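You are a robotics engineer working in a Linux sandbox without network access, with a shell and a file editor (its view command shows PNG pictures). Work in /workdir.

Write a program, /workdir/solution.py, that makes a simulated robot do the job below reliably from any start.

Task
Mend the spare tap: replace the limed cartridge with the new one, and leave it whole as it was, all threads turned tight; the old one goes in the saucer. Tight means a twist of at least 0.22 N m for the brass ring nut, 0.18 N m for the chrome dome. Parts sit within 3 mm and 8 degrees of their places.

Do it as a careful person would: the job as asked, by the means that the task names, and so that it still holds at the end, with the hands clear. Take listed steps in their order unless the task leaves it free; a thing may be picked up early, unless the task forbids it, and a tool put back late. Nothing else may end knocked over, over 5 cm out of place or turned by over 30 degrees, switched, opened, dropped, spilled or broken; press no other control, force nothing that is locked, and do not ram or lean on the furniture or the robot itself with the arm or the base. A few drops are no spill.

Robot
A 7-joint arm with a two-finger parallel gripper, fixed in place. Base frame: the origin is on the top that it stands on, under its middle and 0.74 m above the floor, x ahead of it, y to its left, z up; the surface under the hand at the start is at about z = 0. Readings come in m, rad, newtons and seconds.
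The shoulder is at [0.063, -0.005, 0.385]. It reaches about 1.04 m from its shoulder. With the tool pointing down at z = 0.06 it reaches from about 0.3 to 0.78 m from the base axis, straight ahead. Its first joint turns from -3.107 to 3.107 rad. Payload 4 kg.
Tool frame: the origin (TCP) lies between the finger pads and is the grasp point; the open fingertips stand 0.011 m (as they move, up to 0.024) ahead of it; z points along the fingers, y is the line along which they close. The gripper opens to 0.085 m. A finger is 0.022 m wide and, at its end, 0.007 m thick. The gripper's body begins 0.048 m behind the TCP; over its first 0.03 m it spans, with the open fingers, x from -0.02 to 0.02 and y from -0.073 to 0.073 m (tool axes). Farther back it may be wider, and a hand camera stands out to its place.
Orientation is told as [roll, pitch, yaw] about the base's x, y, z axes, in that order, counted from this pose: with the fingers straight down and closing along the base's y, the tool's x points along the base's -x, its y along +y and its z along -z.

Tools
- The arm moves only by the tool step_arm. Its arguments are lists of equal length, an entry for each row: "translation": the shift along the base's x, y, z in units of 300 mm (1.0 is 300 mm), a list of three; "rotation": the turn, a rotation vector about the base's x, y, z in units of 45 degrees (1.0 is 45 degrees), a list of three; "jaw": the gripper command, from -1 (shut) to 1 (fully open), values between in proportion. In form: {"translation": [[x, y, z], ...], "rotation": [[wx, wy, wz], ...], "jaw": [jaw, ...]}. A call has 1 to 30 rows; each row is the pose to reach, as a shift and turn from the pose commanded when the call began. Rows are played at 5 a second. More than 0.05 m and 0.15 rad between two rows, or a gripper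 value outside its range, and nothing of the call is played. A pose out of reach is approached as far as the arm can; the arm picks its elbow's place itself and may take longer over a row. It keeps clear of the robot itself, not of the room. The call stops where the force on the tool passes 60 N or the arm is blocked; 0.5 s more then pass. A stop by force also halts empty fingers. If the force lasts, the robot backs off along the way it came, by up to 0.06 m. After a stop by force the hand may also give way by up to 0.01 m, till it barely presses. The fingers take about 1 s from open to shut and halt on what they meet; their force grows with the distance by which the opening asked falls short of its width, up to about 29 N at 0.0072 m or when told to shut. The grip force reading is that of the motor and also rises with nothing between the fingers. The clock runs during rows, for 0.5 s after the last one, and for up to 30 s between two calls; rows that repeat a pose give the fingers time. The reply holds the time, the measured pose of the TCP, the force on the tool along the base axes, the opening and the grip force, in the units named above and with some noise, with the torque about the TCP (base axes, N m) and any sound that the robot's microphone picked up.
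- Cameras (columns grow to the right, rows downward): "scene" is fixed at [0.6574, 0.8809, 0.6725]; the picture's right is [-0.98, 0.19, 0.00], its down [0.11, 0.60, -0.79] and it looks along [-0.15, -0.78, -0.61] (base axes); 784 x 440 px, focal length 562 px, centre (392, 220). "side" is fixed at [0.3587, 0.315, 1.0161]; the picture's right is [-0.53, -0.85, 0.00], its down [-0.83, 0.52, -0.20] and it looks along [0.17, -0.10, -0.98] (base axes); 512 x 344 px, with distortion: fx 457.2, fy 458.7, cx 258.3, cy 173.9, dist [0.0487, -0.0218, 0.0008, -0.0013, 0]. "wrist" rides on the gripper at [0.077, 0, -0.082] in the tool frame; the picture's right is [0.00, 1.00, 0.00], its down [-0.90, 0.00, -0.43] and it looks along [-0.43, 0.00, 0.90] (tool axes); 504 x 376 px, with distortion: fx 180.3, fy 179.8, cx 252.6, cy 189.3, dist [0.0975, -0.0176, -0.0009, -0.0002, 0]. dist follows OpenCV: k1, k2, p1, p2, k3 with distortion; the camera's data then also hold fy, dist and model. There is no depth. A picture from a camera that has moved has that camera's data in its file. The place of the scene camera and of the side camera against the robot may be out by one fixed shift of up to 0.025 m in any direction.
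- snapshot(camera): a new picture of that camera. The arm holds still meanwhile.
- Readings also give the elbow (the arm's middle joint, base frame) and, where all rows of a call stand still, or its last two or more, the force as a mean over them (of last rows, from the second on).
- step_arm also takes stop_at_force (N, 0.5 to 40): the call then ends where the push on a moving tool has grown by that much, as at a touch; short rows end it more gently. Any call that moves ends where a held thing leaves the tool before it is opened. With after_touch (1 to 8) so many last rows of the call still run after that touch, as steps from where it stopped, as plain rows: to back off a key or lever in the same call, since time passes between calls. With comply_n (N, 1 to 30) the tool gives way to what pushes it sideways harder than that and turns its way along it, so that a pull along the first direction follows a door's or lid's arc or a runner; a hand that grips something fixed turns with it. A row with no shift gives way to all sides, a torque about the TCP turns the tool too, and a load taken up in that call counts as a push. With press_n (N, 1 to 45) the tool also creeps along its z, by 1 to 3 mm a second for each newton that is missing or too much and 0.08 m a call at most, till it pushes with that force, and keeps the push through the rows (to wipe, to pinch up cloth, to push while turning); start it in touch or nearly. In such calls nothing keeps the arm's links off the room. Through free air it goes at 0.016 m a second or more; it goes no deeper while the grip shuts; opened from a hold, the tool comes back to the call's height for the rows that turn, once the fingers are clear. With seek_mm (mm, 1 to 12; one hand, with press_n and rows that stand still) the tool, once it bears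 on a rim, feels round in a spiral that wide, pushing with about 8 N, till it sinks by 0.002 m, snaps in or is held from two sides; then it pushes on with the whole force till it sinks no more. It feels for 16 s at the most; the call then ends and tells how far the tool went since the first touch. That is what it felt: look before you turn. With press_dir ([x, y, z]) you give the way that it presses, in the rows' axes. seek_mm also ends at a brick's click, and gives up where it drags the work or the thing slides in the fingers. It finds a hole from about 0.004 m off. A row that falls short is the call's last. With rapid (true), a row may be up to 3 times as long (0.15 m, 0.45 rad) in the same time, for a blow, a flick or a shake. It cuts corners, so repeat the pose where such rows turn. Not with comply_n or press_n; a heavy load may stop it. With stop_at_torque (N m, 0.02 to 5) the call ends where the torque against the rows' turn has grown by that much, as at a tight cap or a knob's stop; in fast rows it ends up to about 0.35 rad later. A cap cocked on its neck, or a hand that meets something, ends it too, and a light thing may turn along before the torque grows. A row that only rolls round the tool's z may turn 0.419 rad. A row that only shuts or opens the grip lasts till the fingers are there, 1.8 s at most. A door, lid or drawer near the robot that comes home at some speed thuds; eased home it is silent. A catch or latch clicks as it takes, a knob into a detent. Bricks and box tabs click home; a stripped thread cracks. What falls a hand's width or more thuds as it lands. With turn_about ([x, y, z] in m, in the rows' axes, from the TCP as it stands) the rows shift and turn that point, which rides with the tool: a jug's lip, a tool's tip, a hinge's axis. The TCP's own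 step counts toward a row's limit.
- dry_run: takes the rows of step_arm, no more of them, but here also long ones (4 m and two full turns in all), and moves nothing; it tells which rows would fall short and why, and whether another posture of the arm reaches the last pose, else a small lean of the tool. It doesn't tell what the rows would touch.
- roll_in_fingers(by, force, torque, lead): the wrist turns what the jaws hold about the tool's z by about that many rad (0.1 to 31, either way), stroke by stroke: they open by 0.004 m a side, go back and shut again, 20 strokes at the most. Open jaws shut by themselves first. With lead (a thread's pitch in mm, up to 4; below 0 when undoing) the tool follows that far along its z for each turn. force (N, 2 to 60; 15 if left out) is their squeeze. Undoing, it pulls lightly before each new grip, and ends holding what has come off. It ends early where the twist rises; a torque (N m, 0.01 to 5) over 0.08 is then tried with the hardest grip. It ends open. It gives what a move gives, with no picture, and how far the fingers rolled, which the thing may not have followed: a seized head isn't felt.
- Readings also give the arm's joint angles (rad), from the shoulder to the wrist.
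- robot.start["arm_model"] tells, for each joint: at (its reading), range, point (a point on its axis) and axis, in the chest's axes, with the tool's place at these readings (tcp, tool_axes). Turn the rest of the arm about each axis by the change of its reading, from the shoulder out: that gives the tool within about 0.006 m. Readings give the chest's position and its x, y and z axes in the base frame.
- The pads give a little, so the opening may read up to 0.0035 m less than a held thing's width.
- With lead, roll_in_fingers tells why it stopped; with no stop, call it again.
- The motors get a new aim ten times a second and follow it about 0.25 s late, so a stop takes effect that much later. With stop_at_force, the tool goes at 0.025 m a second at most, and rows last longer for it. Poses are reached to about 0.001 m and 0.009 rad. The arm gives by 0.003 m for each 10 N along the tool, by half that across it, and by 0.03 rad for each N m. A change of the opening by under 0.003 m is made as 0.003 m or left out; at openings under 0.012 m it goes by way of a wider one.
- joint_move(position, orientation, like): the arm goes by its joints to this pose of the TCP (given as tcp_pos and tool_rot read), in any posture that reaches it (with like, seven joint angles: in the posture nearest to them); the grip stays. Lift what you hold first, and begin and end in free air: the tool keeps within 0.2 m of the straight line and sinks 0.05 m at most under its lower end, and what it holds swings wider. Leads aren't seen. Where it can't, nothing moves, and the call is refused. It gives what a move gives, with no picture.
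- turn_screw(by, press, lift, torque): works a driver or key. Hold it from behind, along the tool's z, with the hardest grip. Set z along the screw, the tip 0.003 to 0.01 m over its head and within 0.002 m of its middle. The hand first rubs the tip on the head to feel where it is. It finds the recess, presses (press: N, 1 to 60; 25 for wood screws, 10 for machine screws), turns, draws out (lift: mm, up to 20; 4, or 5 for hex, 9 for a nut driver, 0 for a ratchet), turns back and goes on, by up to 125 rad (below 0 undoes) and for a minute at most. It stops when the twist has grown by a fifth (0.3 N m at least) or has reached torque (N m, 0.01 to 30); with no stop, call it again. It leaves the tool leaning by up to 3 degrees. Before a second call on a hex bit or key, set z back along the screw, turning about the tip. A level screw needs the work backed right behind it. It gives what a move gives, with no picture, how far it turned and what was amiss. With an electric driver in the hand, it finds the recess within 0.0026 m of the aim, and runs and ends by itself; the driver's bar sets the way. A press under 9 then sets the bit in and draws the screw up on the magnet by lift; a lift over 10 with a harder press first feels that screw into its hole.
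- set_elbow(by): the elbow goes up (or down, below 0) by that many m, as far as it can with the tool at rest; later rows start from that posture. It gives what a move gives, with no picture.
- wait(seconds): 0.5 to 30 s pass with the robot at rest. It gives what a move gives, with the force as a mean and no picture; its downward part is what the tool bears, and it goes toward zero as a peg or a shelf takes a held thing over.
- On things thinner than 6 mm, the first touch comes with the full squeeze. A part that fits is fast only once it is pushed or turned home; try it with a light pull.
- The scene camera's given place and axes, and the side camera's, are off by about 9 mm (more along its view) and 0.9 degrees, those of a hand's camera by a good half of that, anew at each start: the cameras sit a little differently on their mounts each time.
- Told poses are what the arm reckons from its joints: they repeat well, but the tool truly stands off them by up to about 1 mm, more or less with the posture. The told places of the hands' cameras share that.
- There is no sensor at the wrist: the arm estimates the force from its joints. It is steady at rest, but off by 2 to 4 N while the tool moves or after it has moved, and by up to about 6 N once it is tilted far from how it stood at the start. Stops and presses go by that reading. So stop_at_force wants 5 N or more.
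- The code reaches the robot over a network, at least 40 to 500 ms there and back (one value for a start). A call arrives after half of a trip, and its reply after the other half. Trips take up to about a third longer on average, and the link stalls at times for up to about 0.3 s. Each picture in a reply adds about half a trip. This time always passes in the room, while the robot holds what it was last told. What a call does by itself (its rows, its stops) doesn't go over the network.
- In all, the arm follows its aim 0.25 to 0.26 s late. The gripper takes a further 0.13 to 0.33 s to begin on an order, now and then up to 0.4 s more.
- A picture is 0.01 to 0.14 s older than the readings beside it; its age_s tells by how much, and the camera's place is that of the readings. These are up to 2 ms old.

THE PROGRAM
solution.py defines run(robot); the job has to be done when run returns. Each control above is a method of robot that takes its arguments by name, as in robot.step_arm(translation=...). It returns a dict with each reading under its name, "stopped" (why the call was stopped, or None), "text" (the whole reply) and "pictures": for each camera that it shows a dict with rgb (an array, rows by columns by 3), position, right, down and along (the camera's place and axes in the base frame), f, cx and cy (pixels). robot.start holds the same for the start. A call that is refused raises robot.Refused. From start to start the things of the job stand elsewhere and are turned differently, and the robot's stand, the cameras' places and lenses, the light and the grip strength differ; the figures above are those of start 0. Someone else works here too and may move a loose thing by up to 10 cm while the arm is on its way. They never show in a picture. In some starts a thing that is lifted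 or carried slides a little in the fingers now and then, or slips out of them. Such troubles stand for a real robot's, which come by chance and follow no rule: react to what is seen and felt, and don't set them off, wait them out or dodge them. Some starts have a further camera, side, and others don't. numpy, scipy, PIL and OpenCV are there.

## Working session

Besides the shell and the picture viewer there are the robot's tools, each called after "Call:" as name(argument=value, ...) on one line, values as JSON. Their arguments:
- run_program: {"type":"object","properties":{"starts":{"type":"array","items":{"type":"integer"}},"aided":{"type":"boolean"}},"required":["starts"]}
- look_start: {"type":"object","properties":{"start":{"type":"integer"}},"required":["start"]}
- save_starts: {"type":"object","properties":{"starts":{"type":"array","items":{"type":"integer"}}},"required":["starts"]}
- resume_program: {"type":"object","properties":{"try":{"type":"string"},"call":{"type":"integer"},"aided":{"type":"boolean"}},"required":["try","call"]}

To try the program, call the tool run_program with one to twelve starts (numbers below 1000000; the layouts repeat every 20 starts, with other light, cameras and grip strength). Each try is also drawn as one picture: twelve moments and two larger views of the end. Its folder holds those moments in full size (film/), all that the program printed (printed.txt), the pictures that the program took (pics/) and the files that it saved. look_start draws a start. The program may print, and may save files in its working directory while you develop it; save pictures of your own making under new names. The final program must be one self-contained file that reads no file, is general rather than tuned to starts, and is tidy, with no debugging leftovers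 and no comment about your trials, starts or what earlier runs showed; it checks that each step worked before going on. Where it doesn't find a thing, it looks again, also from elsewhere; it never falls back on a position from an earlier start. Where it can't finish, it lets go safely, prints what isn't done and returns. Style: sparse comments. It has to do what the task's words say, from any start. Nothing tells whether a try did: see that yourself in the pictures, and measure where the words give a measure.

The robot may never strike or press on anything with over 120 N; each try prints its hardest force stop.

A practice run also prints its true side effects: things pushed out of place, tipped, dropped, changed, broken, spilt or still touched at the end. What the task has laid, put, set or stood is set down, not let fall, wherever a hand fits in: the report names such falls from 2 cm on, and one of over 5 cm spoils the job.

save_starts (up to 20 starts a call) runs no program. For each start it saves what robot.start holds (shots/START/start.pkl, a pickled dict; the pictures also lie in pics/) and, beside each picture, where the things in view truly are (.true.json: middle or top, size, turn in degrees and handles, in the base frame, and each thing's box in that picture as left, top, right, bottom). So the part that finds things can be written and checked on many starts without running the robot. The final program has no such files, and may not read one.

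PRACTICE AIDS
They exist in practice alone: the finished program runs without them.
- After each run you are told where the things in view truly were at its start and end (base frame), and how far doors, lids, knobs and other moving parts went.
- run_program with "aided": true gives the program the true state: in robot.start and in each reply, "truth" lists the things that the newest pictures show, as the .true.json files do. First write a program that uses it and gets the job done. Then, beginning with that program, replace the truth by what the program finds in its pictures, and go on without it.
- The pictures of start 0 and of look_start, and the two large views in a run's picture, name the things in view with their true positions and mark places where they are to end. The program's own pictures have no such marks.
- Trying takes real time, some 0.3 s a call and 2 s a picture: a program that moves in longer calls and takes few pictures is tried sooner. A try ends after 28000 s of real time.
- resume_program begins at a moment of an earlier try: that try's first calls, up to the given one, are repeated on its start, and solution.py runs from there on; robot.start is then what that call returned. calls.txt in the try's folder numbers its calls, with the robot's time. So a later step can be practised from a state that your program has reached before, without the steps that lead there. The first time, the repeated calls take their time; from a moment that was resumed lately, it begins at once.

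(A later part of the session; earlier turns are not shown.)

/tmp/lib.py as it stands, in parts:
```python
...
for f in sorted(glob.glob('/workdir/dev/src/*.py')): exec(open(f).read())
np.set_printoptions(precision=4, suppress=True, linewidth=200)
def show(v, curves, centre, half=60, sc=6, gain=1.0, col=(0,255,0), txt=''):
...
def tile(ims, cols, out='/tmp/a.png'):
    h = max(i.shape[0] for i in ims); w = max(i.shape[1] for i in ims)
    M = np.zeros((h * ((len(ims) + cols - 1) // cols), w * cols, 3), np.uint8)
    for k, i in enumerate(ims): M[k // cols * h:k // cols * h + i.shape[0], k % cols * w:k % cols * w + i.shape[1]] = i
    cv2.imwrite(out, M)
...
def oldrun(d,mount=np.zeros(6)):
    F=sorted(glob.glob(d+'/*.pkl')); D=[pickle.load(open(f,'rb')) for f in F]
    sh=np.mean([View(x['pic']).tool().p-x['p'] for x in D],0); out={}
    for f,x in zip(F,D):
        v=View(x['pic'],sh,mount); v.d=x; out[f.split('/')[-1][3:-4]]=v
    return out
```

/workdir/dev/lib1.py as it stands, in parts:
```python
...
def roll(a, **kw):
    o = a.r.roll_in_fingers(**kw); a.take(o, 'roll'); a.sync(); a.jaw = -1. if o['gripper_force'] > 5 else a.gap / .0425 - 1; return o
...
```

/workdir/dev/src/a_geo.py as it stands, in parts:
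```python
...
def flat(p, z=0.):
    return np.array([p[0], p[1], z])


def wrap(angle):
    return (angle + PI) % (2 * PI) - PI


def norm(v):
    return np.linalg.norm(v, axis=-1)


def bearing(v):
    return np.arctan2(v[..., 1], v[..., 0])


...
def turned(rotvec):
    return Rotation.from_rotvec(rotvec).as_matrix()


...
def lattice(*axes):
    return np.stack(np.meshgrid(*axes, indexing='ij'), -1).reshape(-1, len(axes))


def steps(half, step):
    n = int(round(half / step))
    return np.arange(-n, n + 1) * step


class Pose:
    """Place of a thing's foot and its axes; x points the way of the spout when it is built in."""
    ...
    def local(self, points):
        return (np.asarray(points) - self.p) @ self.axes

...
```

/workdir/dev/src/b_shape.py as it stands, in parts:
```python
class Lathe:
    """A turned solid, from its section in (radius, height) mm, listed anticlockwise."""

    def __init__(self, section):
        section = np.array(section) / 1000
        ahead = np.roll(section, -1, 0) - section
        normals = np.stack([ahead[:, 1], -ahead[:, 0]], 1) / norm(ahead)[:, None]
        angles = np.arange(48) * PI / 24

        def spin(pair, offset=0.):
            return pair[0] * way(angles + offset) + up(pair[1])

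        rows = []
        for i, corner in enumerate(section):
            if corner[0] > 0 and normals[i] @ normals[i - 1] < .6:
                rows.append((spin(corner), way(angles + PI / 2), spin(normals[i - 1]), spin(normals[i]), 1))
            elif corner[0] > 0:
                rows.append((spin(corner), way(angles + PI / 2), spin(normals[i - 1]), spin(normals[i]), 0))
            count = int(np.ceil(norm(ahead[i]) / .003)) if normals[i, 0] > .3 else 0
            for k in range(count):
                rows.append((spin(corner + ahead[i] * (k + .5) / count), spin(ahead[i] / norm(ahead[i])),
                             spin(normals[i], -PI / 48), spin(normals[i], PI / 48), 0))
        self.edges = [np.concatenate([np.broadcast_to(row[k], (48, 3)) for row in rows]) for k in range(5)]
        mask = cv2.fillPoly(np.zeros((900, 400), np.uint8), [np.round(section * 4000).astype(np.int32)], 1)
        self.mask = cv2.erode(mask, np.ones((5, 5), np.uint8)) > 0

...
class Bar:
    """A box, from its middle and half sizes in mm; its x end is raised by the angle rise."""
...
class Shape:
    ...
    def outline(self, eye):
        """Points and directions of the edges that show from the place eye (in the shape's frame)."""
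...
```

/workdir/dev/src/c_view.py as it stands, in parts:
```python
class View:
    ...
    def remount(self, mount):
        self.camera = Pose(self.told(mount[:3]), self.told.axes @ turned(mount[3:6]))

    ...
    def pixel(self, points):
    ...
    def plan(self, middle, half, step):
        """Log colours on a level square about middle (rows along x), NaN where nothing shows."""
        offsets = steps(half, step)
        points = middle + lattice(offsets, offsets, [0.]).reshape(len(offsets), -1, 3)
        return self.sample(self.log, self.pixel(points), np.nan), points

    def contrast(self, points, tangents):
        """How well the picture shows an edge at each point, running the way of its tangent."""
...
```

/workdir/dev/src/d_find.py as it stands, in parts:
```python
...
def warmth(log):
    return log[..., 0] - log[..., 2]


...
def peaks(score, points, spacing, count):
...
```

```bash
cd /workdir; python3 - <<'EOF'
s=open('dev/src/b_shape.py').read()
old=s[s.index('class Lathe'):s.index("            count = int(np.ceil")]
new='''class Lathe:
    """A turned solid, from its section: (radius, height) in mm and whether that corner shows as a line."""

    def __init__(self, *corners):
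        section = np.array(corners)[:, :2] / 1000
        ahead = np.roll(section, -1, 0) - section
        normals = np.stack([ahead[:, 1], -ahead[:, 0]], 1) / norm(ahead)[:, None]
        angles = np.arange(48) * PI / 24

        def spin(pair, offset=0.):
            return pair[0] * way(angles + offset) + up(pair[1])

        rows = []
        for i, corner in enumerate(section):
            if corner[0] > 0:
                rows.append((spin(corner), way(angles + PI / 2), spin(normals[i - 1]), spin(normals[i]), corners[i][2]))
'''
s=s.replace(old,new)
s+='''class Part:
    """seat: height of its foot in the tap; grip: height of the TCP over its foot; pitch: of its thread."""

    def __init__(self, name, shape, radius, height, seat, grip, width, pitch=0.):
        self.name, self.shape, self.radius, self.height = name, shape, radius, height
        self.seat, self.grip, self.width, self.pitch = seat, grip, width, pitch
        self.pose = None


def cartridge_shape():
    body = Lathe((0, 0, 0), (17.3, 0, 1), (17.3, 34, 1), (12, 34, 0), (12, 48, 1), (0, 48, 0))
    return Shape(body, Bar((0, 0, 57), (4.4, 4.4, 9)), Bar((-18.5, 0, 21), (2, 2.5, 9)))


def make_parts():
    lever = Shape(Lathe((0, 0, 0), (21, 0, 1), (20.5, 24, 1), (0, 25, 0)), Bar((55, 0, 24), (38.5, 7.5, 3), .13))
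    dome = Shape(Lathe((24.5, 0, 1), (26.5, 0, 1), (26.5, 24, 0), (25.5, 29.5, 1), (15.3, 38, 1), (15.3, 37, 0),
                       (24.5, 27, 0)))
    nut = Shape(Lathe((21, 0, 1), (23.5, 0, 1), (23.2, 19.5, 1), (12.7, 19.5, 1), (12.7, 17, 0), (21, 17, 0)))
    return (Part('lever', lever, .021, .032, .157, .024, .042),
            Part('dome', dome, .0265, .038, .118, .027, .053, .0015),
            Part('nut', nut, .024, .0195, .124, .0235, .0475, .0015),
            Part('old cartridge', cartridge_shape(), .0175, .066, .106, .074, .009),
            Part('new cartridge', cartridge_shape(), .0175, .066, .106, .074, .009))


BOARD = Shape(Bar((20, 0, 46.5), (95, 65, 1), pitch=.005))
COLLAR = Shape(Lathe((18, 106, 0), (26, 106, 0), (26, 118, 1), (21, 118, 0), (21, 134, 1), (18, 134, 1)))
SAUCER = Shape(Lathe((0, 0, 0), (40, 0, 0), (61, 22, 1), (40, 5, 0), (0, 5, 0)))


'''
open('dev/src/b_shape.py','w').write(s)
EOF
cat > dev/src/e_fit.py <<'EOF'
def shift(direction):
    return np.r_[direction, 0., 0., 0.]


def spin(axis):
    return np.r_[0., 0., 0., axis]


LEVEL = [shift([1, 0, 0]), shift([0, 1, 0])]
TURNING = [spin([0, 0, 1])]


def match(views, shape, pose, twists, pivot, hidden=None):
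    """Edge scores of a shape at a pose moved by each of the twists about the pivot."""
    turns = Rotation.from_rotvec(twists[:, 3:]).as_matrix().transpose(0, 2, 1)
    total = 0.
    for view in views:
        points, tangents = shape.outline(pose.local(view.camera.p))
        points, tangents = pose(points), tangents @ pose.axes.T
        if hidden:
            shown = ~hidden(view, points)
            points, tangents = points[shown], tangents[shown]
        if len(points):
            moved = (points - pivot) @ turns + (pivot + twists[:, None, :3])
            total = total + view.contrast(moved, tangents @ turns).mean(1)
    return total / len(views) + np.zeros(len(twists))


def fit(views, shape, pose, freedoms, ranges, pivot=np.zeros(3), hidden=None):
    """Search a grid of (half, step) along each freedom, then close in. Gives the score and the pose."""
    freedoms = np.array(freedoms, float)
    offsets = lattice(*[steps(*one) for one in ranges])
    near = lattice(*[[0., -1., 1.]] * len(ranges)) * [step for _, step in ranges]
    for scale in (0, .7, .5, .5, .25, .12, .06):
        twists = (near * scale if scale else offsets) @ freedoms
        centre = pose(pivot)
        scores = np.concatenate([match(views, shape, pose, twists[k:k + 4000], centre, hidden)
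                                 for k in range(0, len(twists), 4000)])
        best = twists[scores.argmax()]
        pose = Pose(centre + turned(best[3:]) @ (pose.p - centre) + best[:3], turned(best[3:]) @ pose.axes)
    return float(scores.max()), pose


def find_mark(view, middle, half=.02):
    """The lever's red and blue mark near middle, as (score, its middle, the yaw of the lever)."""
    step = .0004
    log, points = view.plan(middle, half + .012, step)
    warm = warmth(log)
    warm = np.nan_to_num(warm, nan=0.)
    smooth = cv2.GaussianBlur(warm, (0, 0), .0012 / step)

    def seen_at(offset):
        return cv2.warpAffine(smooth, np.array([[1, 0, -offset[1] / step], [0, 1, -offset[0] / step]]),
                              smooth.shape, borderMode=cv2.BORDER_REPLICATE)

    ring = np.array([seen_at(.011 * way(angle)) for angle in np.arange(8) * PI / 4])
    high, low = ring.max(0), ring.min(0)
    score = np.max([np.minimum(seen_at(.003 * way(angle)) - high, low - seen_at(-.003 * way(angle)))
                    for angle in np.arange(24) * PI / 12], 0)
    score, centre, _ = peaks(np.where(norm(points - middle) < half, score, np.nan), points, 1., 1)[0]
    distance = norm(points - centre)
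    warm = warm - np.median(warm[abs(distance - .0105) < .0015])
    spots = []
    for sign in (1, -1):
        weight = sign * warm * (distance < .009)
        weight = np.clip(weight - .4 * weight.max(), 0, None) + 1e-12
        spots.append((weight[..., None] * points).sum((0, 1)) / weight.sum())
    return score, (spots[0] + spots[1]) / 2, bearing(spots[0] - spots[1]) + PI / 2


def calibrate(views, marks):
    """How the hand camera sits on its mount, from one mark seen in several views."""
    pixels = [view.pixel(mark) for view, mark in zip(views, marks)]
    guess = np.mean(marks, 0)

    def errors(x):
        for view in views:
            view.remount(x[:6])
        seen = [view.pixel([x[6], x[7], guess[2]]) - pixel for view, pixel in zip(views, pixels)]
        return np.r_[np.ravel(seen) / .2, x[:3] / .008, x[3:6] / .01]

    x = least_squares(errors, np.r_[np.zeros(6), guess[:2]], x_scale=.001).x
    return x[:6], flat(x[6:]), .2 * abs(errors(x)[:-6]).max()


EOF
cat > /tmp/t9.py <<'EOF'
exec(open('/workdir/dev/lib.py').read())
import time,warnings; warnings.simplefilter('ignore')
lever,dome,nut,old,new=make_parts()
for st in (0,2,3,4,6,7,8,9,10,11,12,13):
    V=oldrun('runs/008_start%d'%st); K=[V['k%d'%i] for i in range(6)]; T=K[1].d['truth']; t0=time.time()
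    c=np.array(T['chrome dome']['centre']); c[2]=.182; y=np.radians(T['spare tap body']['yaw'])+PI
    M=[find_mark(v,c) for v in K]
    m,ax,err=calibrate(K,[x[1] for x in M])
    for v in V.values(): v.remount(m)
    s,B=fit(K,BOARD,Pose(ax,y),LEVEL+TURNING,[(.003,.001)]*2+[(.04,.01)])
    s1,B1=fit([V['tap0']],BOARD,Pose(ax,y),LEVEL+TURNING,[(.003,.001)]*2+[(.04,.01)])
    s2,L=fit([V['tap0']],lever.shape,Pose(ax+up(.157),y),LEVEL+TURNING,[(.003,.001)]*2+[(.04,.01)])
    mm=find_mark(V['tap0'],c)
    print(st,'marks %.2f'%min(x[0] for x in M),'err %.2f'%err,(ax-c)[:2]*1000,'yaw %.0f'%np.degrees(wrap(mm[2]-y)),'board %.2f'%s,(B.p-ax)[:2]*1000,'%.2f'%np.degrees(wrap(B.yaw-y)),'| %.2f'%s1,(B1.p-ax)[:2]*1000,'%.2f'%np.degrees(wrap(B1.yaw-y)),'| lever %.2f'%s2,(L.p-ax)[:2]*1000,'%.2f'%np.degrees(wrap(L.yaw-y)),'mark',(mm[1]-ax)[:2]*1000,'%.1fs'%(time.time()-t0))
EOF
sed -i 's/precision=4/precision=2/' dev/lib.py; python3 /tmp/t9.py
```

```text
0 marks 0.24 err 0.12 [0.26 0.72] yaw -1 board 0.76 [-0.25  0.19] 0.54 | 0.95 [ 0.19 -1.55] 0.54 | lever 1.32 [-0.37 -0.31] 0.25 mark [-0.15 -0.51] 0.8s
2 marks 0.19 err 0.08 [-0.04  0.57] yaw 2 board 0.72 [0.51 0.33] 0.03 | 0.91 [ 0.61 -0.18] 0.07 | lever 1.33 [ 0.12 -0.12] -0.21 mark [ 0.1  -0.23] 0.7s
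3 marks 0.03 err 7.51 [2.09 6.04] yaw -5 board 0.22 [ 3.45 -3.13] -1.89 | 0.27 [ 3.64 -1.94] -2.15 | lever 0.63 [-2.5   4.57] -3.41 mark [  0.28 -23.24] 0.7s
4 marks 0.32 err 0.29 [ 0.64 -0.47] yaw 1 board 0.89 [0.12 0.7 ] 0.35 | 1.00 [ 0.51 -0.12] 0.26 | lever 1.10 [0.75 0.12] 0.93 mark [-0.03  0.11] 0.7s
6 marks 0.25 err 0.18 [-0.06  0.17] yaw 3 board 0.67 [0.26 1.25] 0.96 | 0.84 [ 0.25 -0.81] 0.80 | lever 1.39 [0.19 0.07] 0.82 mark [0.08 0.4 ] 0.7s
7 marks 0.17 err 0.18 [0.12 0.16] yaw 2 board 0.85 [0.61 0.31] 0.50 | 1.01 [-0.12  0.07] 0.54 | lever 1.48 [-0.31  0.42] 0.44 mark [-0.12  0.37] 0.7s
8 marks 0.19 err 0.19 [-0.06 -0.24] yaw -0 board 0.96 [ 0.12 -1.67] -0.47 | 1.05 [-0.19 -1.19] -0.61 | lever 1.34 [ 0.26 -0.25] -1.04 mark [ 0.11 -0.49] 0.7s
9 marks 0.07 err 0.28 [ 0.3 -0.4] yaw 3 board 0.67 [ 0.68 -0.55] 0.28 | 0.82 [ 1.19 -0.45] -0.03 | lever 1.20 [0.13 0.75] -0.14 mark [0.29 0.77] 0.7s
10 marks 0.31 err 0.33 [-0.21 -0.79] yaw -0 board 0.93 [-0.19 -0.55] 0.29 | 1.11 [-0.25 -0.06] 0.28 | lever 1.26 [-0.19 -0.19] 0.36 mark [-0.55 -0.06] 0.7s
11 marks 0.30 err 0.17 [0.57 0.04] yaw 0 board 1.10 [-0.06 -0.06] -0.03 | 1.30 [-0.75 -0.39] 0.03 | lever 1.29 [0.06 0.13] -0.04 mark [-0.1   0.07] 0.7s
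12 marks 0.00 err 10.90 [-3.47 -4.25] yaw 1 board 0.44 [ 2.64 -0.55] 2.73 | 0.65 [-5.13  1.68] 1.57 | lever 0.73 [-1.43 -2.81] 0.46 mark [4.24 9.33] 0.7s
13 marks 0.19 err 0.24 [-0.27 -0.42] yaw -0 board 0.78 [ 0.39 -0.19] -0.46 | 0.94 [-0.55 -0.45] -0.61 | lever 1.18 [0.38 0.7 ] -1.19 mark [0.47 0.29] 0.7s
```

```bash
cd /workdir; cat > /tmp/t10.py <<'EOF'
exec(open('/workdir/dev/lib.py').read())
import time,warnings; warnings.simplefilter('ignore')
ims=[]
for st in (3,9,12,7):
    V=oldrun('runs/008_start%d'%st); K=[V['k%d'%i] for i in range(6)]+[V['tap0']]; T=K[1].d['truth']
    c=np.array(T['chrome dome']['centre']); c[2]=.182
    for v in K:
        s,m,y=find_mark(v,c); ims.append(show(v,[m[None]],c,half=45,sc=3,txt='%.2f %.0f'%(s,norm(m-c)*1000)))
tile(ims,7)
EOF
python3 /tmp/t10.py
```

```text
(no output)
```

View /tmp/a.png

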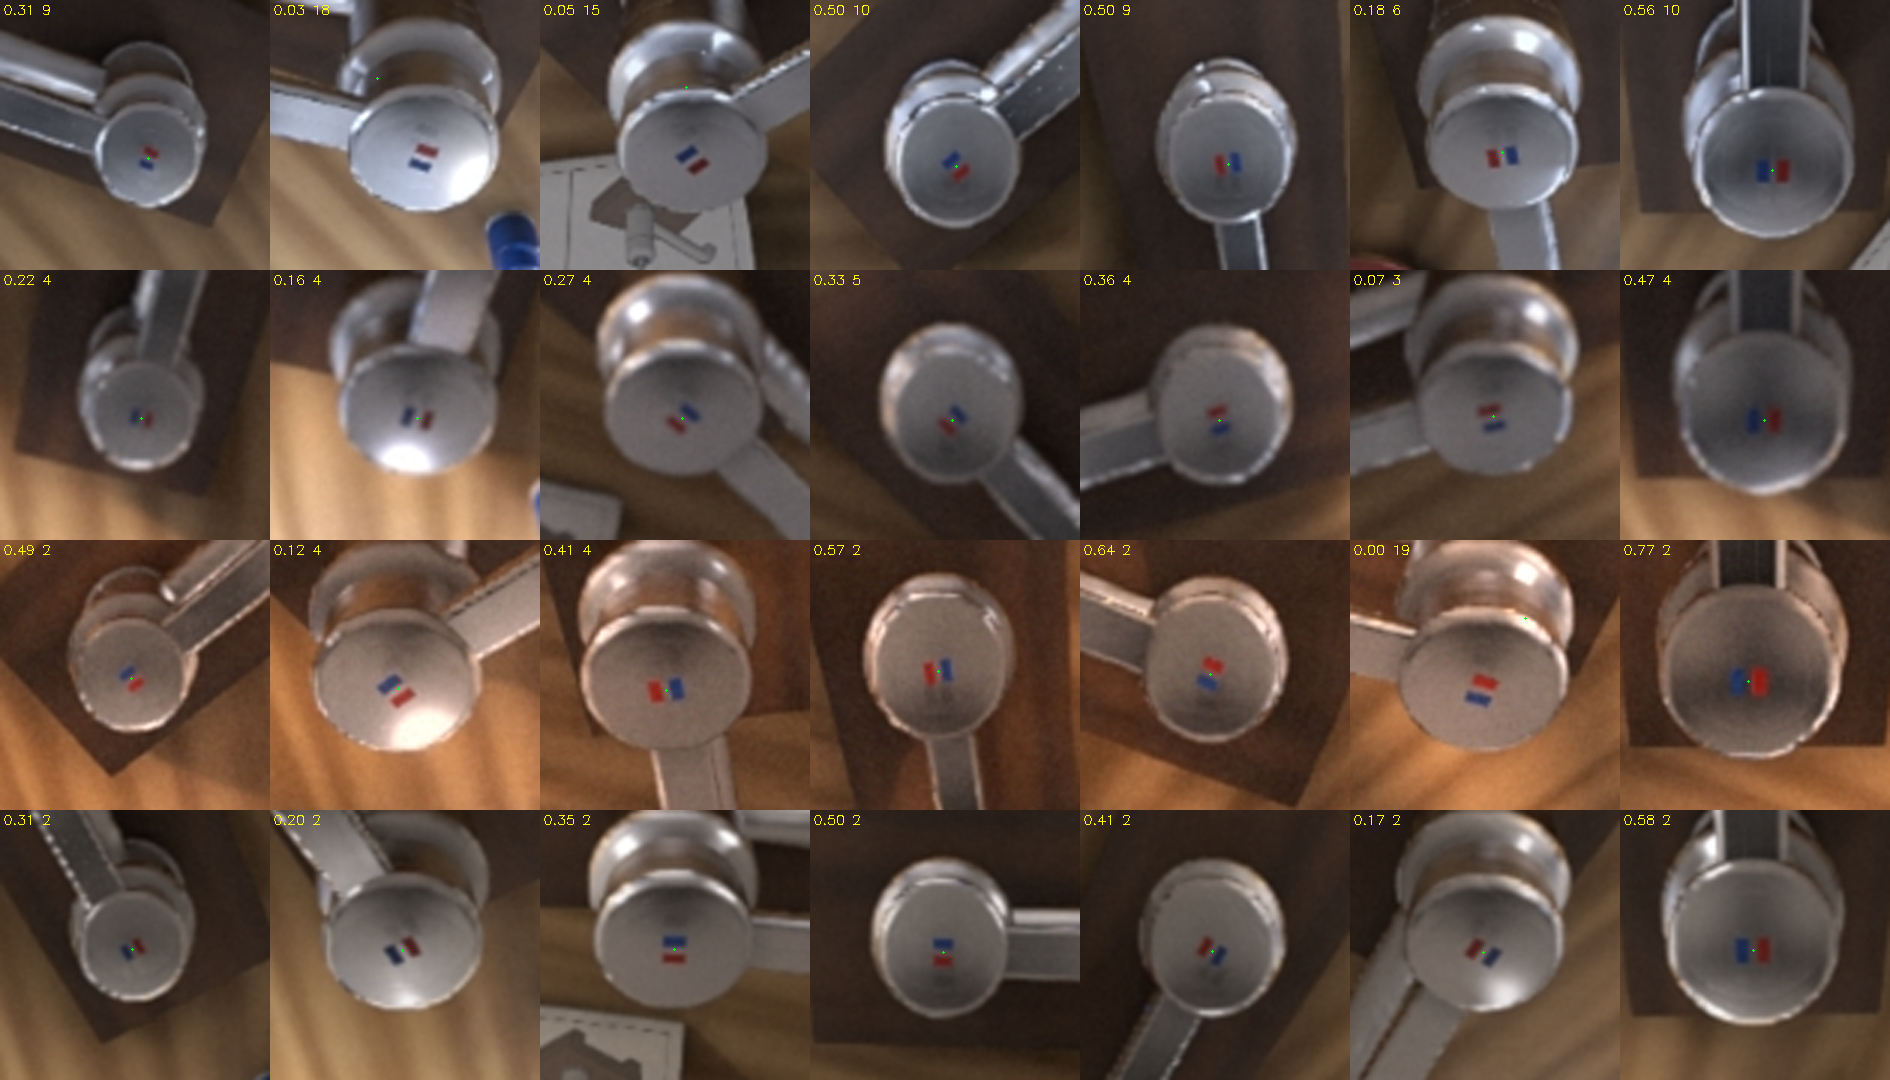

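```bash
cd /workdir && ls -R dev | head -50 && ls runs && wc -l dev/src/* && cat dev/src/a_geo.py dev/src/b_shape.py
```

```text
dev:
aided1.py
exp1.py
exp2.py
exp3.py
exp4.py
geo.py
lib.py
lib0.py
lib1.py
mont.py
src

dev/src:
a_geo.py
b_shape.py
c_view.py
d_find.py
e_fit.py
002_start0
003_start0
004_start0
005_start0
006_start0
007_start1
007_start11
007_start12
007_start13
007_start16
007_start18
007_start19
007_start5
008_start0
008_start10
008_start11
008_start12
008_start13
008_start2
008_start3
008_start4
008_start6
008_start7
008_start8
008_start9
009_start6
010_start8
011_start8
012_start8
013_start8
014_start8
015_start8
016_start8
017_start8
018_start8
019_start8
   89 dev/src/a_geo.py
  100 dev/src/b_shape.py
   59 dev/src/c_view.py
   94 dev/src/d_find.py
   85 dev/src/e_fit.py
  427 total
"""Swap the cartridge of the spare tap: lever, dome and nut come off, and go back on tight."""
import itertools

import cv2
import numpy as np
from scipy.optimize import least_squares
from scipy.spatial.transform import Rotation

PI = np.pi
SHOULDER = np.array([.063, 0., .385])
CAMERA_IN_TOOL = np.array([.077, 0., -.082])
CAMERA_AXES = Rotation.from_matrix([[0, -.903, -.43], [1, 0, 0], [0, -.43, .903]]).as_matrix()
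HAND_ROW = 222
READING_AXES = np.diag([-1., 1., -1.])
POINTING_DOWN = np.diag([1., -1., -1.])


def up(z):
    return np.array([0., 0., z])


def way(angle):
    return np.stack([np.cos(angle), np.sin(angle), 0. * angle], -1)


def flat(p, z=0.):
    return np.array([p[0], p[1], z])


def wrap(angle):
    return (angle + PI) % (2 * PI) - PI


def norm(v):
    return np.linalg.norm(v, axis=-1)


def bearing(v):
    return np.arctan2(v[..., 1], v[..., 0])


def azimuth(p):
    return bearing(p - SHOULDER)


def turned(rotvec):
    return Rotation.from_rotvec(rotvec).as_matrix()


def yawed(angle):
    return turned(up(angle))


def attitude(heading, lean=0.):
    """Tool axes with the camera towards heading and the fingers leaning that way."""
    return yawed(heading) @ turned([0., -lean, 0.]) @ POINTING_DOWN


def lattice(*axes):
    return np.stack(np.meshgrid(*axes, indexing='ij'), -1).reshape(-1, len(axes))


def steps(half, step):
    n = int(round(half / step))
    return np.arange(-n, n + 1) * step


class Pose:
    """Place of a thing's foot and its axes; x points the way of the spout when it is built in."""

    def __init__(self, p, axes=0.):
        self.p = np.array(p, float)
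        self.axes = yawed(axes) if np.ndim(axes) == 0 else axes

    def __call__(self, points):
        return np.asarray(points) @ self.axes.T + self.p

    def local(self, points):
        return (np.asarray(points) - self.p) @ self.axes

    @property
    def yaw(self):
        return bearing(self.axes[:, 0])

    @property
    def tilt(self):
        return np.arccos(np.clip(self.axes[2, 2], -1, 1))


class Lathe:
    """A turned solid, from its section: (radius, height) in mm and whether that corner shows as a line."""

    def __init__(self, *corners):
        section = np.array(corners)[:, :2] / 1000
        ahead = np.roll(section, -1, 0) - section
        normals = np.stack([ahead[:, 1], -ahead[:, 0]], 1) / norm(ahead)[:, None]
        angles = np.arange(48) * PI / 24

        def spin(pair, offset=0.):
            return pair[0] * way(angles + offset) + up(pair[1])

        rows = []
        for i, corner in enumerate(section):
            if corner[0] > 0:
                rows.append((spin(corner), way(angles + PI / 2), spin(normals[i - 1]), spin(normals[i]), corners[i][2]))
            count = int(np.ceil(norm(ahead[i]) / .003)) if normals[i, 0] > .3 else 0
            for k in range(count):
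                rows.append((spin(corner + ahead[i] * (k + .5) / count), spin(ahead[i] / norm(ahead[i])),
                             spin(normals[i], -PI / 48), spin(normals[i], PI / 48), 0))
        self.edges = [np.concatenate([np.broadcast_to(row[k], (48, 3)) for row in rows]) for k in range(5)]
        mask = cv2.fillPoly(np.zeros((900, 400), np.uint8), [np.round(section * 4000).astype(np.int32)], 1)
        self.mask = cv2.erode(mask, np.ones((5, 5), np.uint8)) > 0

    def holds(self, points):
        row = np.clip(points[..., 2] * 4000, 0, 899).astype(int)
        column = np.clip(norm(points[..., :2]) * 4000, 0, 399).astype(int)
        return self.mask[row, column] & (points[..., 2] > .0005)


class Bar:
    """A box, from its middle and half sizes in mm; its x end is raised by the angle rise."""

    def __init__(self, middle, half, rise=0., pitch=.003):
        self.pose = Pose(np.array(middle) / 1000, turned([0., -rise, 0.]))
        self.half = np.array(half) / 1000
        rows = []
        for i, a, b in itertools.product(range(3), (-1, 1), (-1, 1)):
            along, first, second = (self.pose.axes[:, (i + k) % 3] for k in range(3))
            middle = self.pose.p + a * first * self.half[(i + 1) % 3] + b * second * self.half[(i + 2) % 3]
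            count = max(1, int(2 * self.half[i] / pitch))
            for k in range(count):
                point = middle + along * self.half[i] * ((2 * k + 1) / count - 1)
                rows.append((point, along, a * first, b * second, np.ones(3)))
        self.edges = list(np.array(rows).transpose(1, 0, 2))

    def holds(self, points):
        return (abs(self.pose.local(points)) < self.half - .0005).all(-1)


class Shape:
    def __init__(self, *solids):
        self.solids = solids
        self.points, self.tangents, self.left, self.right, sharp = (
            np.concatenate([solid.edges[k] for solid in solids]) for k in range(5))
        self.sharp = sharp[:, 0] > 0
        self.middle = up((self.points[:, 2].min() + self.points[:, 2].max()) / 2)

    def outline(self, eye):
        """Points and directions of the edges that show from the place eye (in the shape's frame)."""
        sight = eye - self.points
        sight /= norm(sight)[:, None]
        left, right = (sight * self.left).sum(1) > 0, (sight * self.right).sum(1) > 0
        shown = np.flatnonzero((left != right) | (self.sharp & left))
        path = self.points[shown, None] + sight[shown, None] * np.arange(0, .06, .001)[:, None]
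        shown = shown[~np.any([solid.holds(path).any(1) for solid in self.solids], 0)]
        return self.points[shown], self.tangents[shown]


class Part:
    """seat: height of its foot in the tap; grip: height of the TCP over its foot; pitch: of its thread."""

    def __init__(self, name, shape, radius, height, seat, grip, width, pitch=0.):
        self.name, self.shape, self.radius, self.height = name, shape, radius, height
        self.seat, self.grip, self.width, self.pitch = seat, grip, width, pitch
        self.pose = None


def cartridge_shape():
    body = Lathe((0, 0, 0), (17.3, 0, 1), (17.3, 34, 1), (12, 34, 0), (12, 48, 1), (0, 48, 0))
    return Shape(body, Bar((0, 0, 57), (4.4, 4.4, 9)), Bar((-18.5, 0, 21), (2, 2.5, 9)))


def make_parts():
    lever = Shape(Lathe((0, 0, 0), (21, 0, 1), (20.5, 24, 1), (0, 25, 0)), Bar((55, 0, 24), (38.5, 7.5, 3), .13))
    dome = Shape(Lathe((24.5, 0, 1), (26.5, 0, 1), (26.5, 24, 0), (25.5, 29.5, 1), (15.3, 38, 1), (15.3, 37, 0),
                       (24.5, 27, 0)))
    nut = Shape(Lathe((21, 0, 1), (23.5, 0, 1), (23.2, 19.5, 1), (12.7, 19.5, 1), (12.7, 17, 0), (21, 17, 0)))
    return (Part('lever', lever, .021, .032, .157, .024, .042),
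            Part('dome', dome, .0265, .038, .118, .027, .053, .0015),
            Part('nut', nut, .024, .0195, .124, .0235, .0475, .0015),
            Part('old cartridge', cartridge_shape(), .0175, .066, .106, .074, .009),
            Part('new cartridge', cartridge_shape(), .0175, .066, .106, .074, .009))


BOARD = Shape(Bar((20, 0, 46.5), (95, 65, 1), pitch=.005))
COLLAR = Shape(Lathe((18, 106, 0), (26, 106, 0), (26, 118, 1), (21, 118, 0), (21, 134, 1), (18, 134, 1)))
SAUCER = Shape(Lathe((0, 0, 0), (40, 0, 0), (61, 22, 1), (40, 5, 0), (0, 5, 0)))
```

```bash
cd /workdir && cat dev/src/c_view.py dev/src/d_find.py dev/src/e_fit.py dev/lib.py
```

```text
class View:
    """One picture with its camera model."""

    def __init__(self, picture, shift=np.zeros(3), mount=np.zeros(6), on_hand=True):
        self.rgb = picture['rgb'].astype(np.float32)
        self.log = np.log(self.rgb + 12)
        if on_hand:
            self.log[HAND_ROW:] = np.nan
        self.told = Pose(np.array(picture['position']) - shift, Rotation.from_matrix(
            np.array([picture['right'], picture['down'], picture['along']], float).T).as_matrix())
        self.focal = np.array([picture['f'], picture.get('fy') or picture['f']])
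        self.centre = np.array([picture['cx'], picture['cy']]) - .5
        self.dist = np.zeros(5) if picture.get('dist') is None else np.array(picture['dist'])
        self.tensor = None
        self.remount(mount)

    def remount(self, mount):
        self.camera = Pose(self.told(mount[:3]), self.told.axes @ turned(mount[3:6]))

    def tool(self):
        axes = self.told.axes @ CAMERA_AXES.T
        return Pose(self.told.p - axes @ CAMERA_IN_TOOL, axes)

    def pixel(self, points):
        q = self.camera.local(points)
        depth = np.maximum(q[..., 2], 1e-6)
        x, y = q[..., 0] / depth, q[..., 1] / depth
        k1, k2, p1, p2, k3 = self.dist
        r = np.minimum(x * x + y * y, 3.5)
        gain = 1 + r * (k1 + r * (k2 + r * k3))
        bent = [x * gain + 2 * p1 * x * y + p2 * (r + 2 * x * x), y * gain + p1 * (r + 2 * y * y) + 2 * p2 * x * y]
        return np.clip(np.stack(bent, -1) * self.focal + self.centre, -9000, 9000)

    @staticmethod
    def sample(image, pixels, outside=0.):
        return cv2.remap(image, pixels.astype(np.float32), None, cv2.INTER_LINEAR, borderValue=(outside,) * 4)

    def plan(self, middle, half, step):
        """Log colours on a level square about middle (rows along x), NaN where nothing shows."""
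        offsets = steps(half, step)
        points = middle + lattice(offsets, offsets, [0.]).reshape(len(offsets), -1, 3)
        return self.sample(self.log, self.pixel(points), np.nan), points

    def contrast(self, points, tangents):
        """How well the picture shows an edge at each point, running the way of its tangent."""
        if self.tensor is None:
            fine = cv2.GaussianBlur(cv2.resize(self.rgb, None, fx=2, fy=2, interpolation=cv2.INTER_CUBIC), (0, 0), 1.4)
            level = cv2.GaussianBlur(fine.mean(2), (0, 0), 12)[..., None] + 15
            gx, gy = (cv2.Sobel(fine, -1, *order, scale=.25) / level for order in ((1, 0), (0, 1)))
            self.tensor = np.stack([(gx * gx).mean(2), (gx * gy).mean(2), (gy * gy).mean(2)], -1)
        pixels = self.pixel(points)
        run = self.pixel(points + .001 * tangents) - pixels
        x, y = np.moveaxis(run / (norm(run)[..., None] + 1e-9), -1, 0)
        xx, xy, yy = np.moveaxis(self.sample(self.tensor, 2 * pixels + .5), -1, 0)
        along = np.clip(x * x * xx + 2 * x * y * xy + y * y * yy, 0, None)
        across = np.clip(xx + yy - along, 0, None)
        return np.log1p(np.clip(np.sqrt(across) - np.sqrt(along), 0, None) / .04)


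BOARD_BACK, BOARD_FRONT, BOARD_SIDE, BOARD_TOP = .075, .115, .065, .0475
MARK_HEIGHT = .025


def redness(log):
    return log[..., 0] - 2 * log[..., 1] + log[..., 2]


def blueness(log):
    return log[..., 2] - log[..., 0]


def warmth(log):
    return log[..., 0] - log[..., 2]


def mean_over(field, kernel, least=.6):
    """Mean of a field under a sliding mask; NaN where too little of it was seen."""
    seen = np.isfinite(field)
    kernel = kernel.astype(np.float32) / kernel.sum()
    total, share = (cv2.filter2D(image.astype(np.float32), -1, kernel, borderType=cv2.BORDER_CONSTANT)
                    for image in (np.where(seen, field, 0), seen))
    return np.where(share > least, total / np.maximum(share, 1e-3), np.nan)


def mask_grid(half, step):
    return np.meshgrid(steps(half, step), steps(half, step), indexing='ij')


def peaks(score, points, spacing, count):
    score = np.nan_to_num(score, nan=-9.)
    found = []
    for _ in range(count):
        index = np.unravel_index(score.argmax(), score.shape)
        found.append((float(score[index]), points[index], index))
        score = np.where(norm(points - points[index]) < spacing, -9., score)
    return found


def spot_score(field, inner, outer, step):
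    """How far a disc stands out from the ring round it, counted on its two weakest sides."""
    x, y = mask_grid(1.5 * outer, step)
    radius, sector = np.hypot(x, y), np.floor(np.arctan2(y, x) * 3 / PI) % 6
    ring = [mean_over(field, (radius > outer) & (radius < 1.5 * outer) & (sector == k)) for k in range(6)]
    ring = np.sort(np.nan_to_num(ring, nan=9.), 0)
    return mean_over(field, radius <= inner) - ring[4]


def in_reach(points):
    return abs(norm((points - SHOULDER)[..., :2]) - .58) < .42


def find_saucer(view, middle, half):
    log, points = view.plan(flat(middle, .014), half, .005)
    score = spot_score(redness(log), .05, .068, .005)
    return peaks(np.where(in_reach(points), score, np.nan), points, .1, 1)[0][:2]


def find_blue(view, middle, half, count=1):
    log, points = view.plan(flat(middle, .025), half, .004)
    blue = blueness(log)
    score = spot_score(blue, .012, .04, .004)
    score = np.minimum(score, 2 * mean_over(blue, np.hypot(*mask_grid(.012, .004)) <= .012))
    return [found[:2] for found in peaks(np.where(in_reach(points), score, np.nan), points, .05, count)]


def find_board(view, middle, half, count=1):
    """Dark oblongs of the board's size on wood, as (score, pose of the tap), best first."""
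    step = .005
    log, points = view.plan(flat(middle, BOARD_TOP), half, step)
    light, warm = log[..., 0] * .5 + log[..., 1] * .5, warmth(log)
    long = (BOARD_BACK + BOARD_FRONT) / 2
    x, y = mask_grid(.14, step)
    yaws, scores = np.arange(24) * PI / 24, []
    for yaw in yaws:
        u, v = x * np.cos(yaw) + y * np.sin(yaw), y * np.cos(yaw) - x * np.sin(yaw)
        sides = []
        for beyond, span in ((u - long, abs(v) < BOARD_SIDE), (-u - long, abs(v) < BOARD_SIDE),
                             (v - BOARD_SIDE, abs(u) < long), (-v - BOARD_SIDE, abs(u) < long)):
            outside, inside = span & (abs(beyond - .011) < .009), span & (abs(beyond + .011) < .009)
            sides.append(np.minimum(mean_over(light, outside) - mean_over(light, inside), .5)
                         + np.minimum(mean_over(warm, outside) - mean_over(warm, inside), .4))
        scores.append(np.min(sides, 0) / 2 + np.mean(sides, 0) / 2)
    scores = np.nan_to_num(scores, nan=-9.)
    found = []
    for score, centre, index in peaks(np.where(in_reach(points), scores.max(0), np.nan), points, .08, count):
        yaw = yaws[scores[:, index[0], index[1]].argmax()]
        ends = [centre + up(.06) + np.outer(np.linspace(.1, .16, 13) - .02, way(yaw + turn)) for turn in (0, PI)]
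        grey = [np.nanmean(warmth(view.sample(view.log, view.pixel(end)[None], np.nan))) for end in ends]
        yaw += PI * (grey[1] < grey[0])
        found.append((score, Pose(flat(centre) - (BOARD_FRONT - long) * way(yaw), yaw)))
    return found


def shift(direction):
    return np.r_[direction, 0., 0., 0.]


def spin(axis):
    return np.r_[0., 0., 0., axis]


LEVEL = [shift([1, 0, 0]), shift([0, 1, 0])]
TURNING = [spin([0, 0, 1])]


def match(views, shape, pose, twists, pivot, hidden=None):
    """Edge scores of a shape at a pose moved by each of the twists about the pivot."""
    turns = Rotation.from_rotvec(twists[:, 3:]).as_matrix().transpose(0, 2, 1)
    total = 0.
    for view in views:
        points, tangents = shape.outline(pose.local(view.camera.p))
        points, tangents = pose(points), tangents @ pose.axes.T
        if hidden:
            shown = ~hidden(view, points)
            points, tangents = points[shown], tangents[shown]
        if len(points):
            moved = (points - pivot) @ turns + (pivot + twists[:, None, :3])
            total = total + view.contrast(moved, tangents @ turns).mean(1)
    return total / len(views) + np.zeros(len(twists))


def fit(views, shape, pose, freedoms, ranges, pivot=np.zeros(3), hidden=None):
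    """Search a grid of (half, step) along each freedom, then close in. Gives the score and the pose."""
    freedoms = np.array(freedoms, float)
    offsets = lattice(*[steps(*one) for one in ranges])
    near = lattice(*[[0., -1., 1.]] * len(ranges)) * [step for _, step in ranges]
    for scale in (0, .7, .5, .5, .25, .12, .06):
        twists = (near * scale if scale else offsets) @ freedoms
        centre = pose(pivot)
        scores = np.concatenate([match(views, shape, pose, twists[k:k + 4000], centre, hidden)
                                 for k in range(0, len(twists), 4000)])
        best = twists[scores.argmax()]
        pose = Pose(centre + turned(best[3:]) @ (pose.p - centre) + best[:3], turned(best[3:]) @ pose.axes)
    return float(scores.max()), pose


def find_mark(view, middle, half=.02):
    """The lever's red and blue mark near middle, as (score, its middle, the yaw of the lever)."""
    step = .0004
    log, points = view.plan(middle, half + .012, step)
    warm = warmth(log)
    warm = np.nan_to_num(warm, nan=0.)
    smooth = cv2.GaussianBlur(warm, (0, 0), .0012 / step)

    def seen_at(offset):
        return cv2.warpAffine(smooth, np.array([[1, 0, -offset[1] / step], [0, 1, -offset[0] / step]]),
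                              smooth.shape, borderMode=cv2.BORDER_REPLICATE)

    ring = np.array([seen_at(.011 * way(angle)) for angle in np.arange(8) * PI / 4])
    high, low = ring.max(0), ring.min(0)
    score = np.max([np.minimum(seen_at(.003 * way(angle)) - high, low - seen_at(-.003 * way(angle)))
                    for angle in np.arange(24) * PI / 12], 0)
    score, centre, _ = peaks(np.where(norm(points - middle) < half, score, np.nan), points, 1., 1)[0]
    distance = norm(points - centre)
    warm = warm - np.median(warm[abs(distance - .0105) < .0015])
    spots = []
    for sign in (1, -1):
        weight = sign * warm * (distance < .009)
        weight = np.clip(weight - .4 * weight.max(), 0, None) + 1e-12
        spots.append((weight[..., None] * points).sum((0, 1)) / weight.sum())
    return score, (spots[0] + spots[1]) / 2, bearing(spots[0] - spots[1]) + PI / 2


def calibrate(views, marks):
    """How the hand camera sits on its mount, from one mark seen in several views."""
    pixels = [view.pixel(mark) for view, mark in zip(views, marks)]
    guess = np.mean(marks, 0)

    def errors(x):
        for view in views:
            view.remount(x[:6])
        seen = [view.pixel([x[6], x[7], guess[2]]) - pixel for view, pixel in zip(views, pixels)]
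        return np.r_[np.ravel(seen) / .2, x[:3] / .008, x[3:6] / .01]

    x = least_squares(errors, np.r_[np.zeros(6), guess[:2]], x_scale=.001).x
    return x[:6], flat(x[6:]), .2 * abs(errors(x)[:-6]).max()


import sys,glob,pickle,os,json
for f in sorted(glob.glob('/workdir/dev/src/*.py')): exec(open(f).read())
np.set_printoptions(precision=2, suppress=True, linewidth=200)
def show(v, curves, centre, half=60, sc=6, gain=1.0, col=(0,255,0), txt=''):
    u = v.pixel(centre).round().astype(int); x0, y0 = np.clip(u - half,-190,560)
    im = cv2.copyMakeBorder(v.rgb, 300, 300, 300, 300, 0)[y0 + 300:y0 + 300 + 2 * half, x0 + 300:x0 + 300 + 2 * half]
    im = cv2.resize(np.clip(im * float(gain), 0, 255).astype(np.uint8), None, fx=sc, fy=sc, interpolation=cv2.INTER_CUBIC)[:, :, ::-1].copy()
    for cv in curves:
        for p in (v.pixel(cv) - [x0, y0] + .5) * sc - .5:
            cv2.circle(im, tuple(map(int, np.round(p))), 1, col, -1)
    if txt: cv2.putText(im,txt,(3,14),0,.45,(0,255,255),1)
    return im
def tile(ims, cols, out='/tmp/a.png'):
    h = max(i.shape[0] for i in ims); w = max(i.shape[1] for i in ims)
    M = np.zeros((h * ((len(ims) + cols - 1) // cols), w * cols, 3), np.uint8)
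    for k, i in enumerate(ims): M[k // cols * h:k // cols * h + i.shape[0], k % cols * w:k % cols * w + i.shape[1]] = i
    cv2.imwrite(out, M)
def over(v,shape,pose): return pose(shape.outline(pose.local(v.camera.p))[0])
def oldrun(d,mount=np.zeros(6)):
    F=sorted(glob.glob(d+'/*.pkl')); D=[pickle.load(open(f,'rb')) for f in F]
    sh=np.mean([View(x['pic']).tool().p-x['p'] for x in D],0); out={}
    for f,x in zip(F,D):
        v=View(x['pic'],sh,mount); v.d=x; out[f.split('/')[-1][3:-4]]=v
    return out
```

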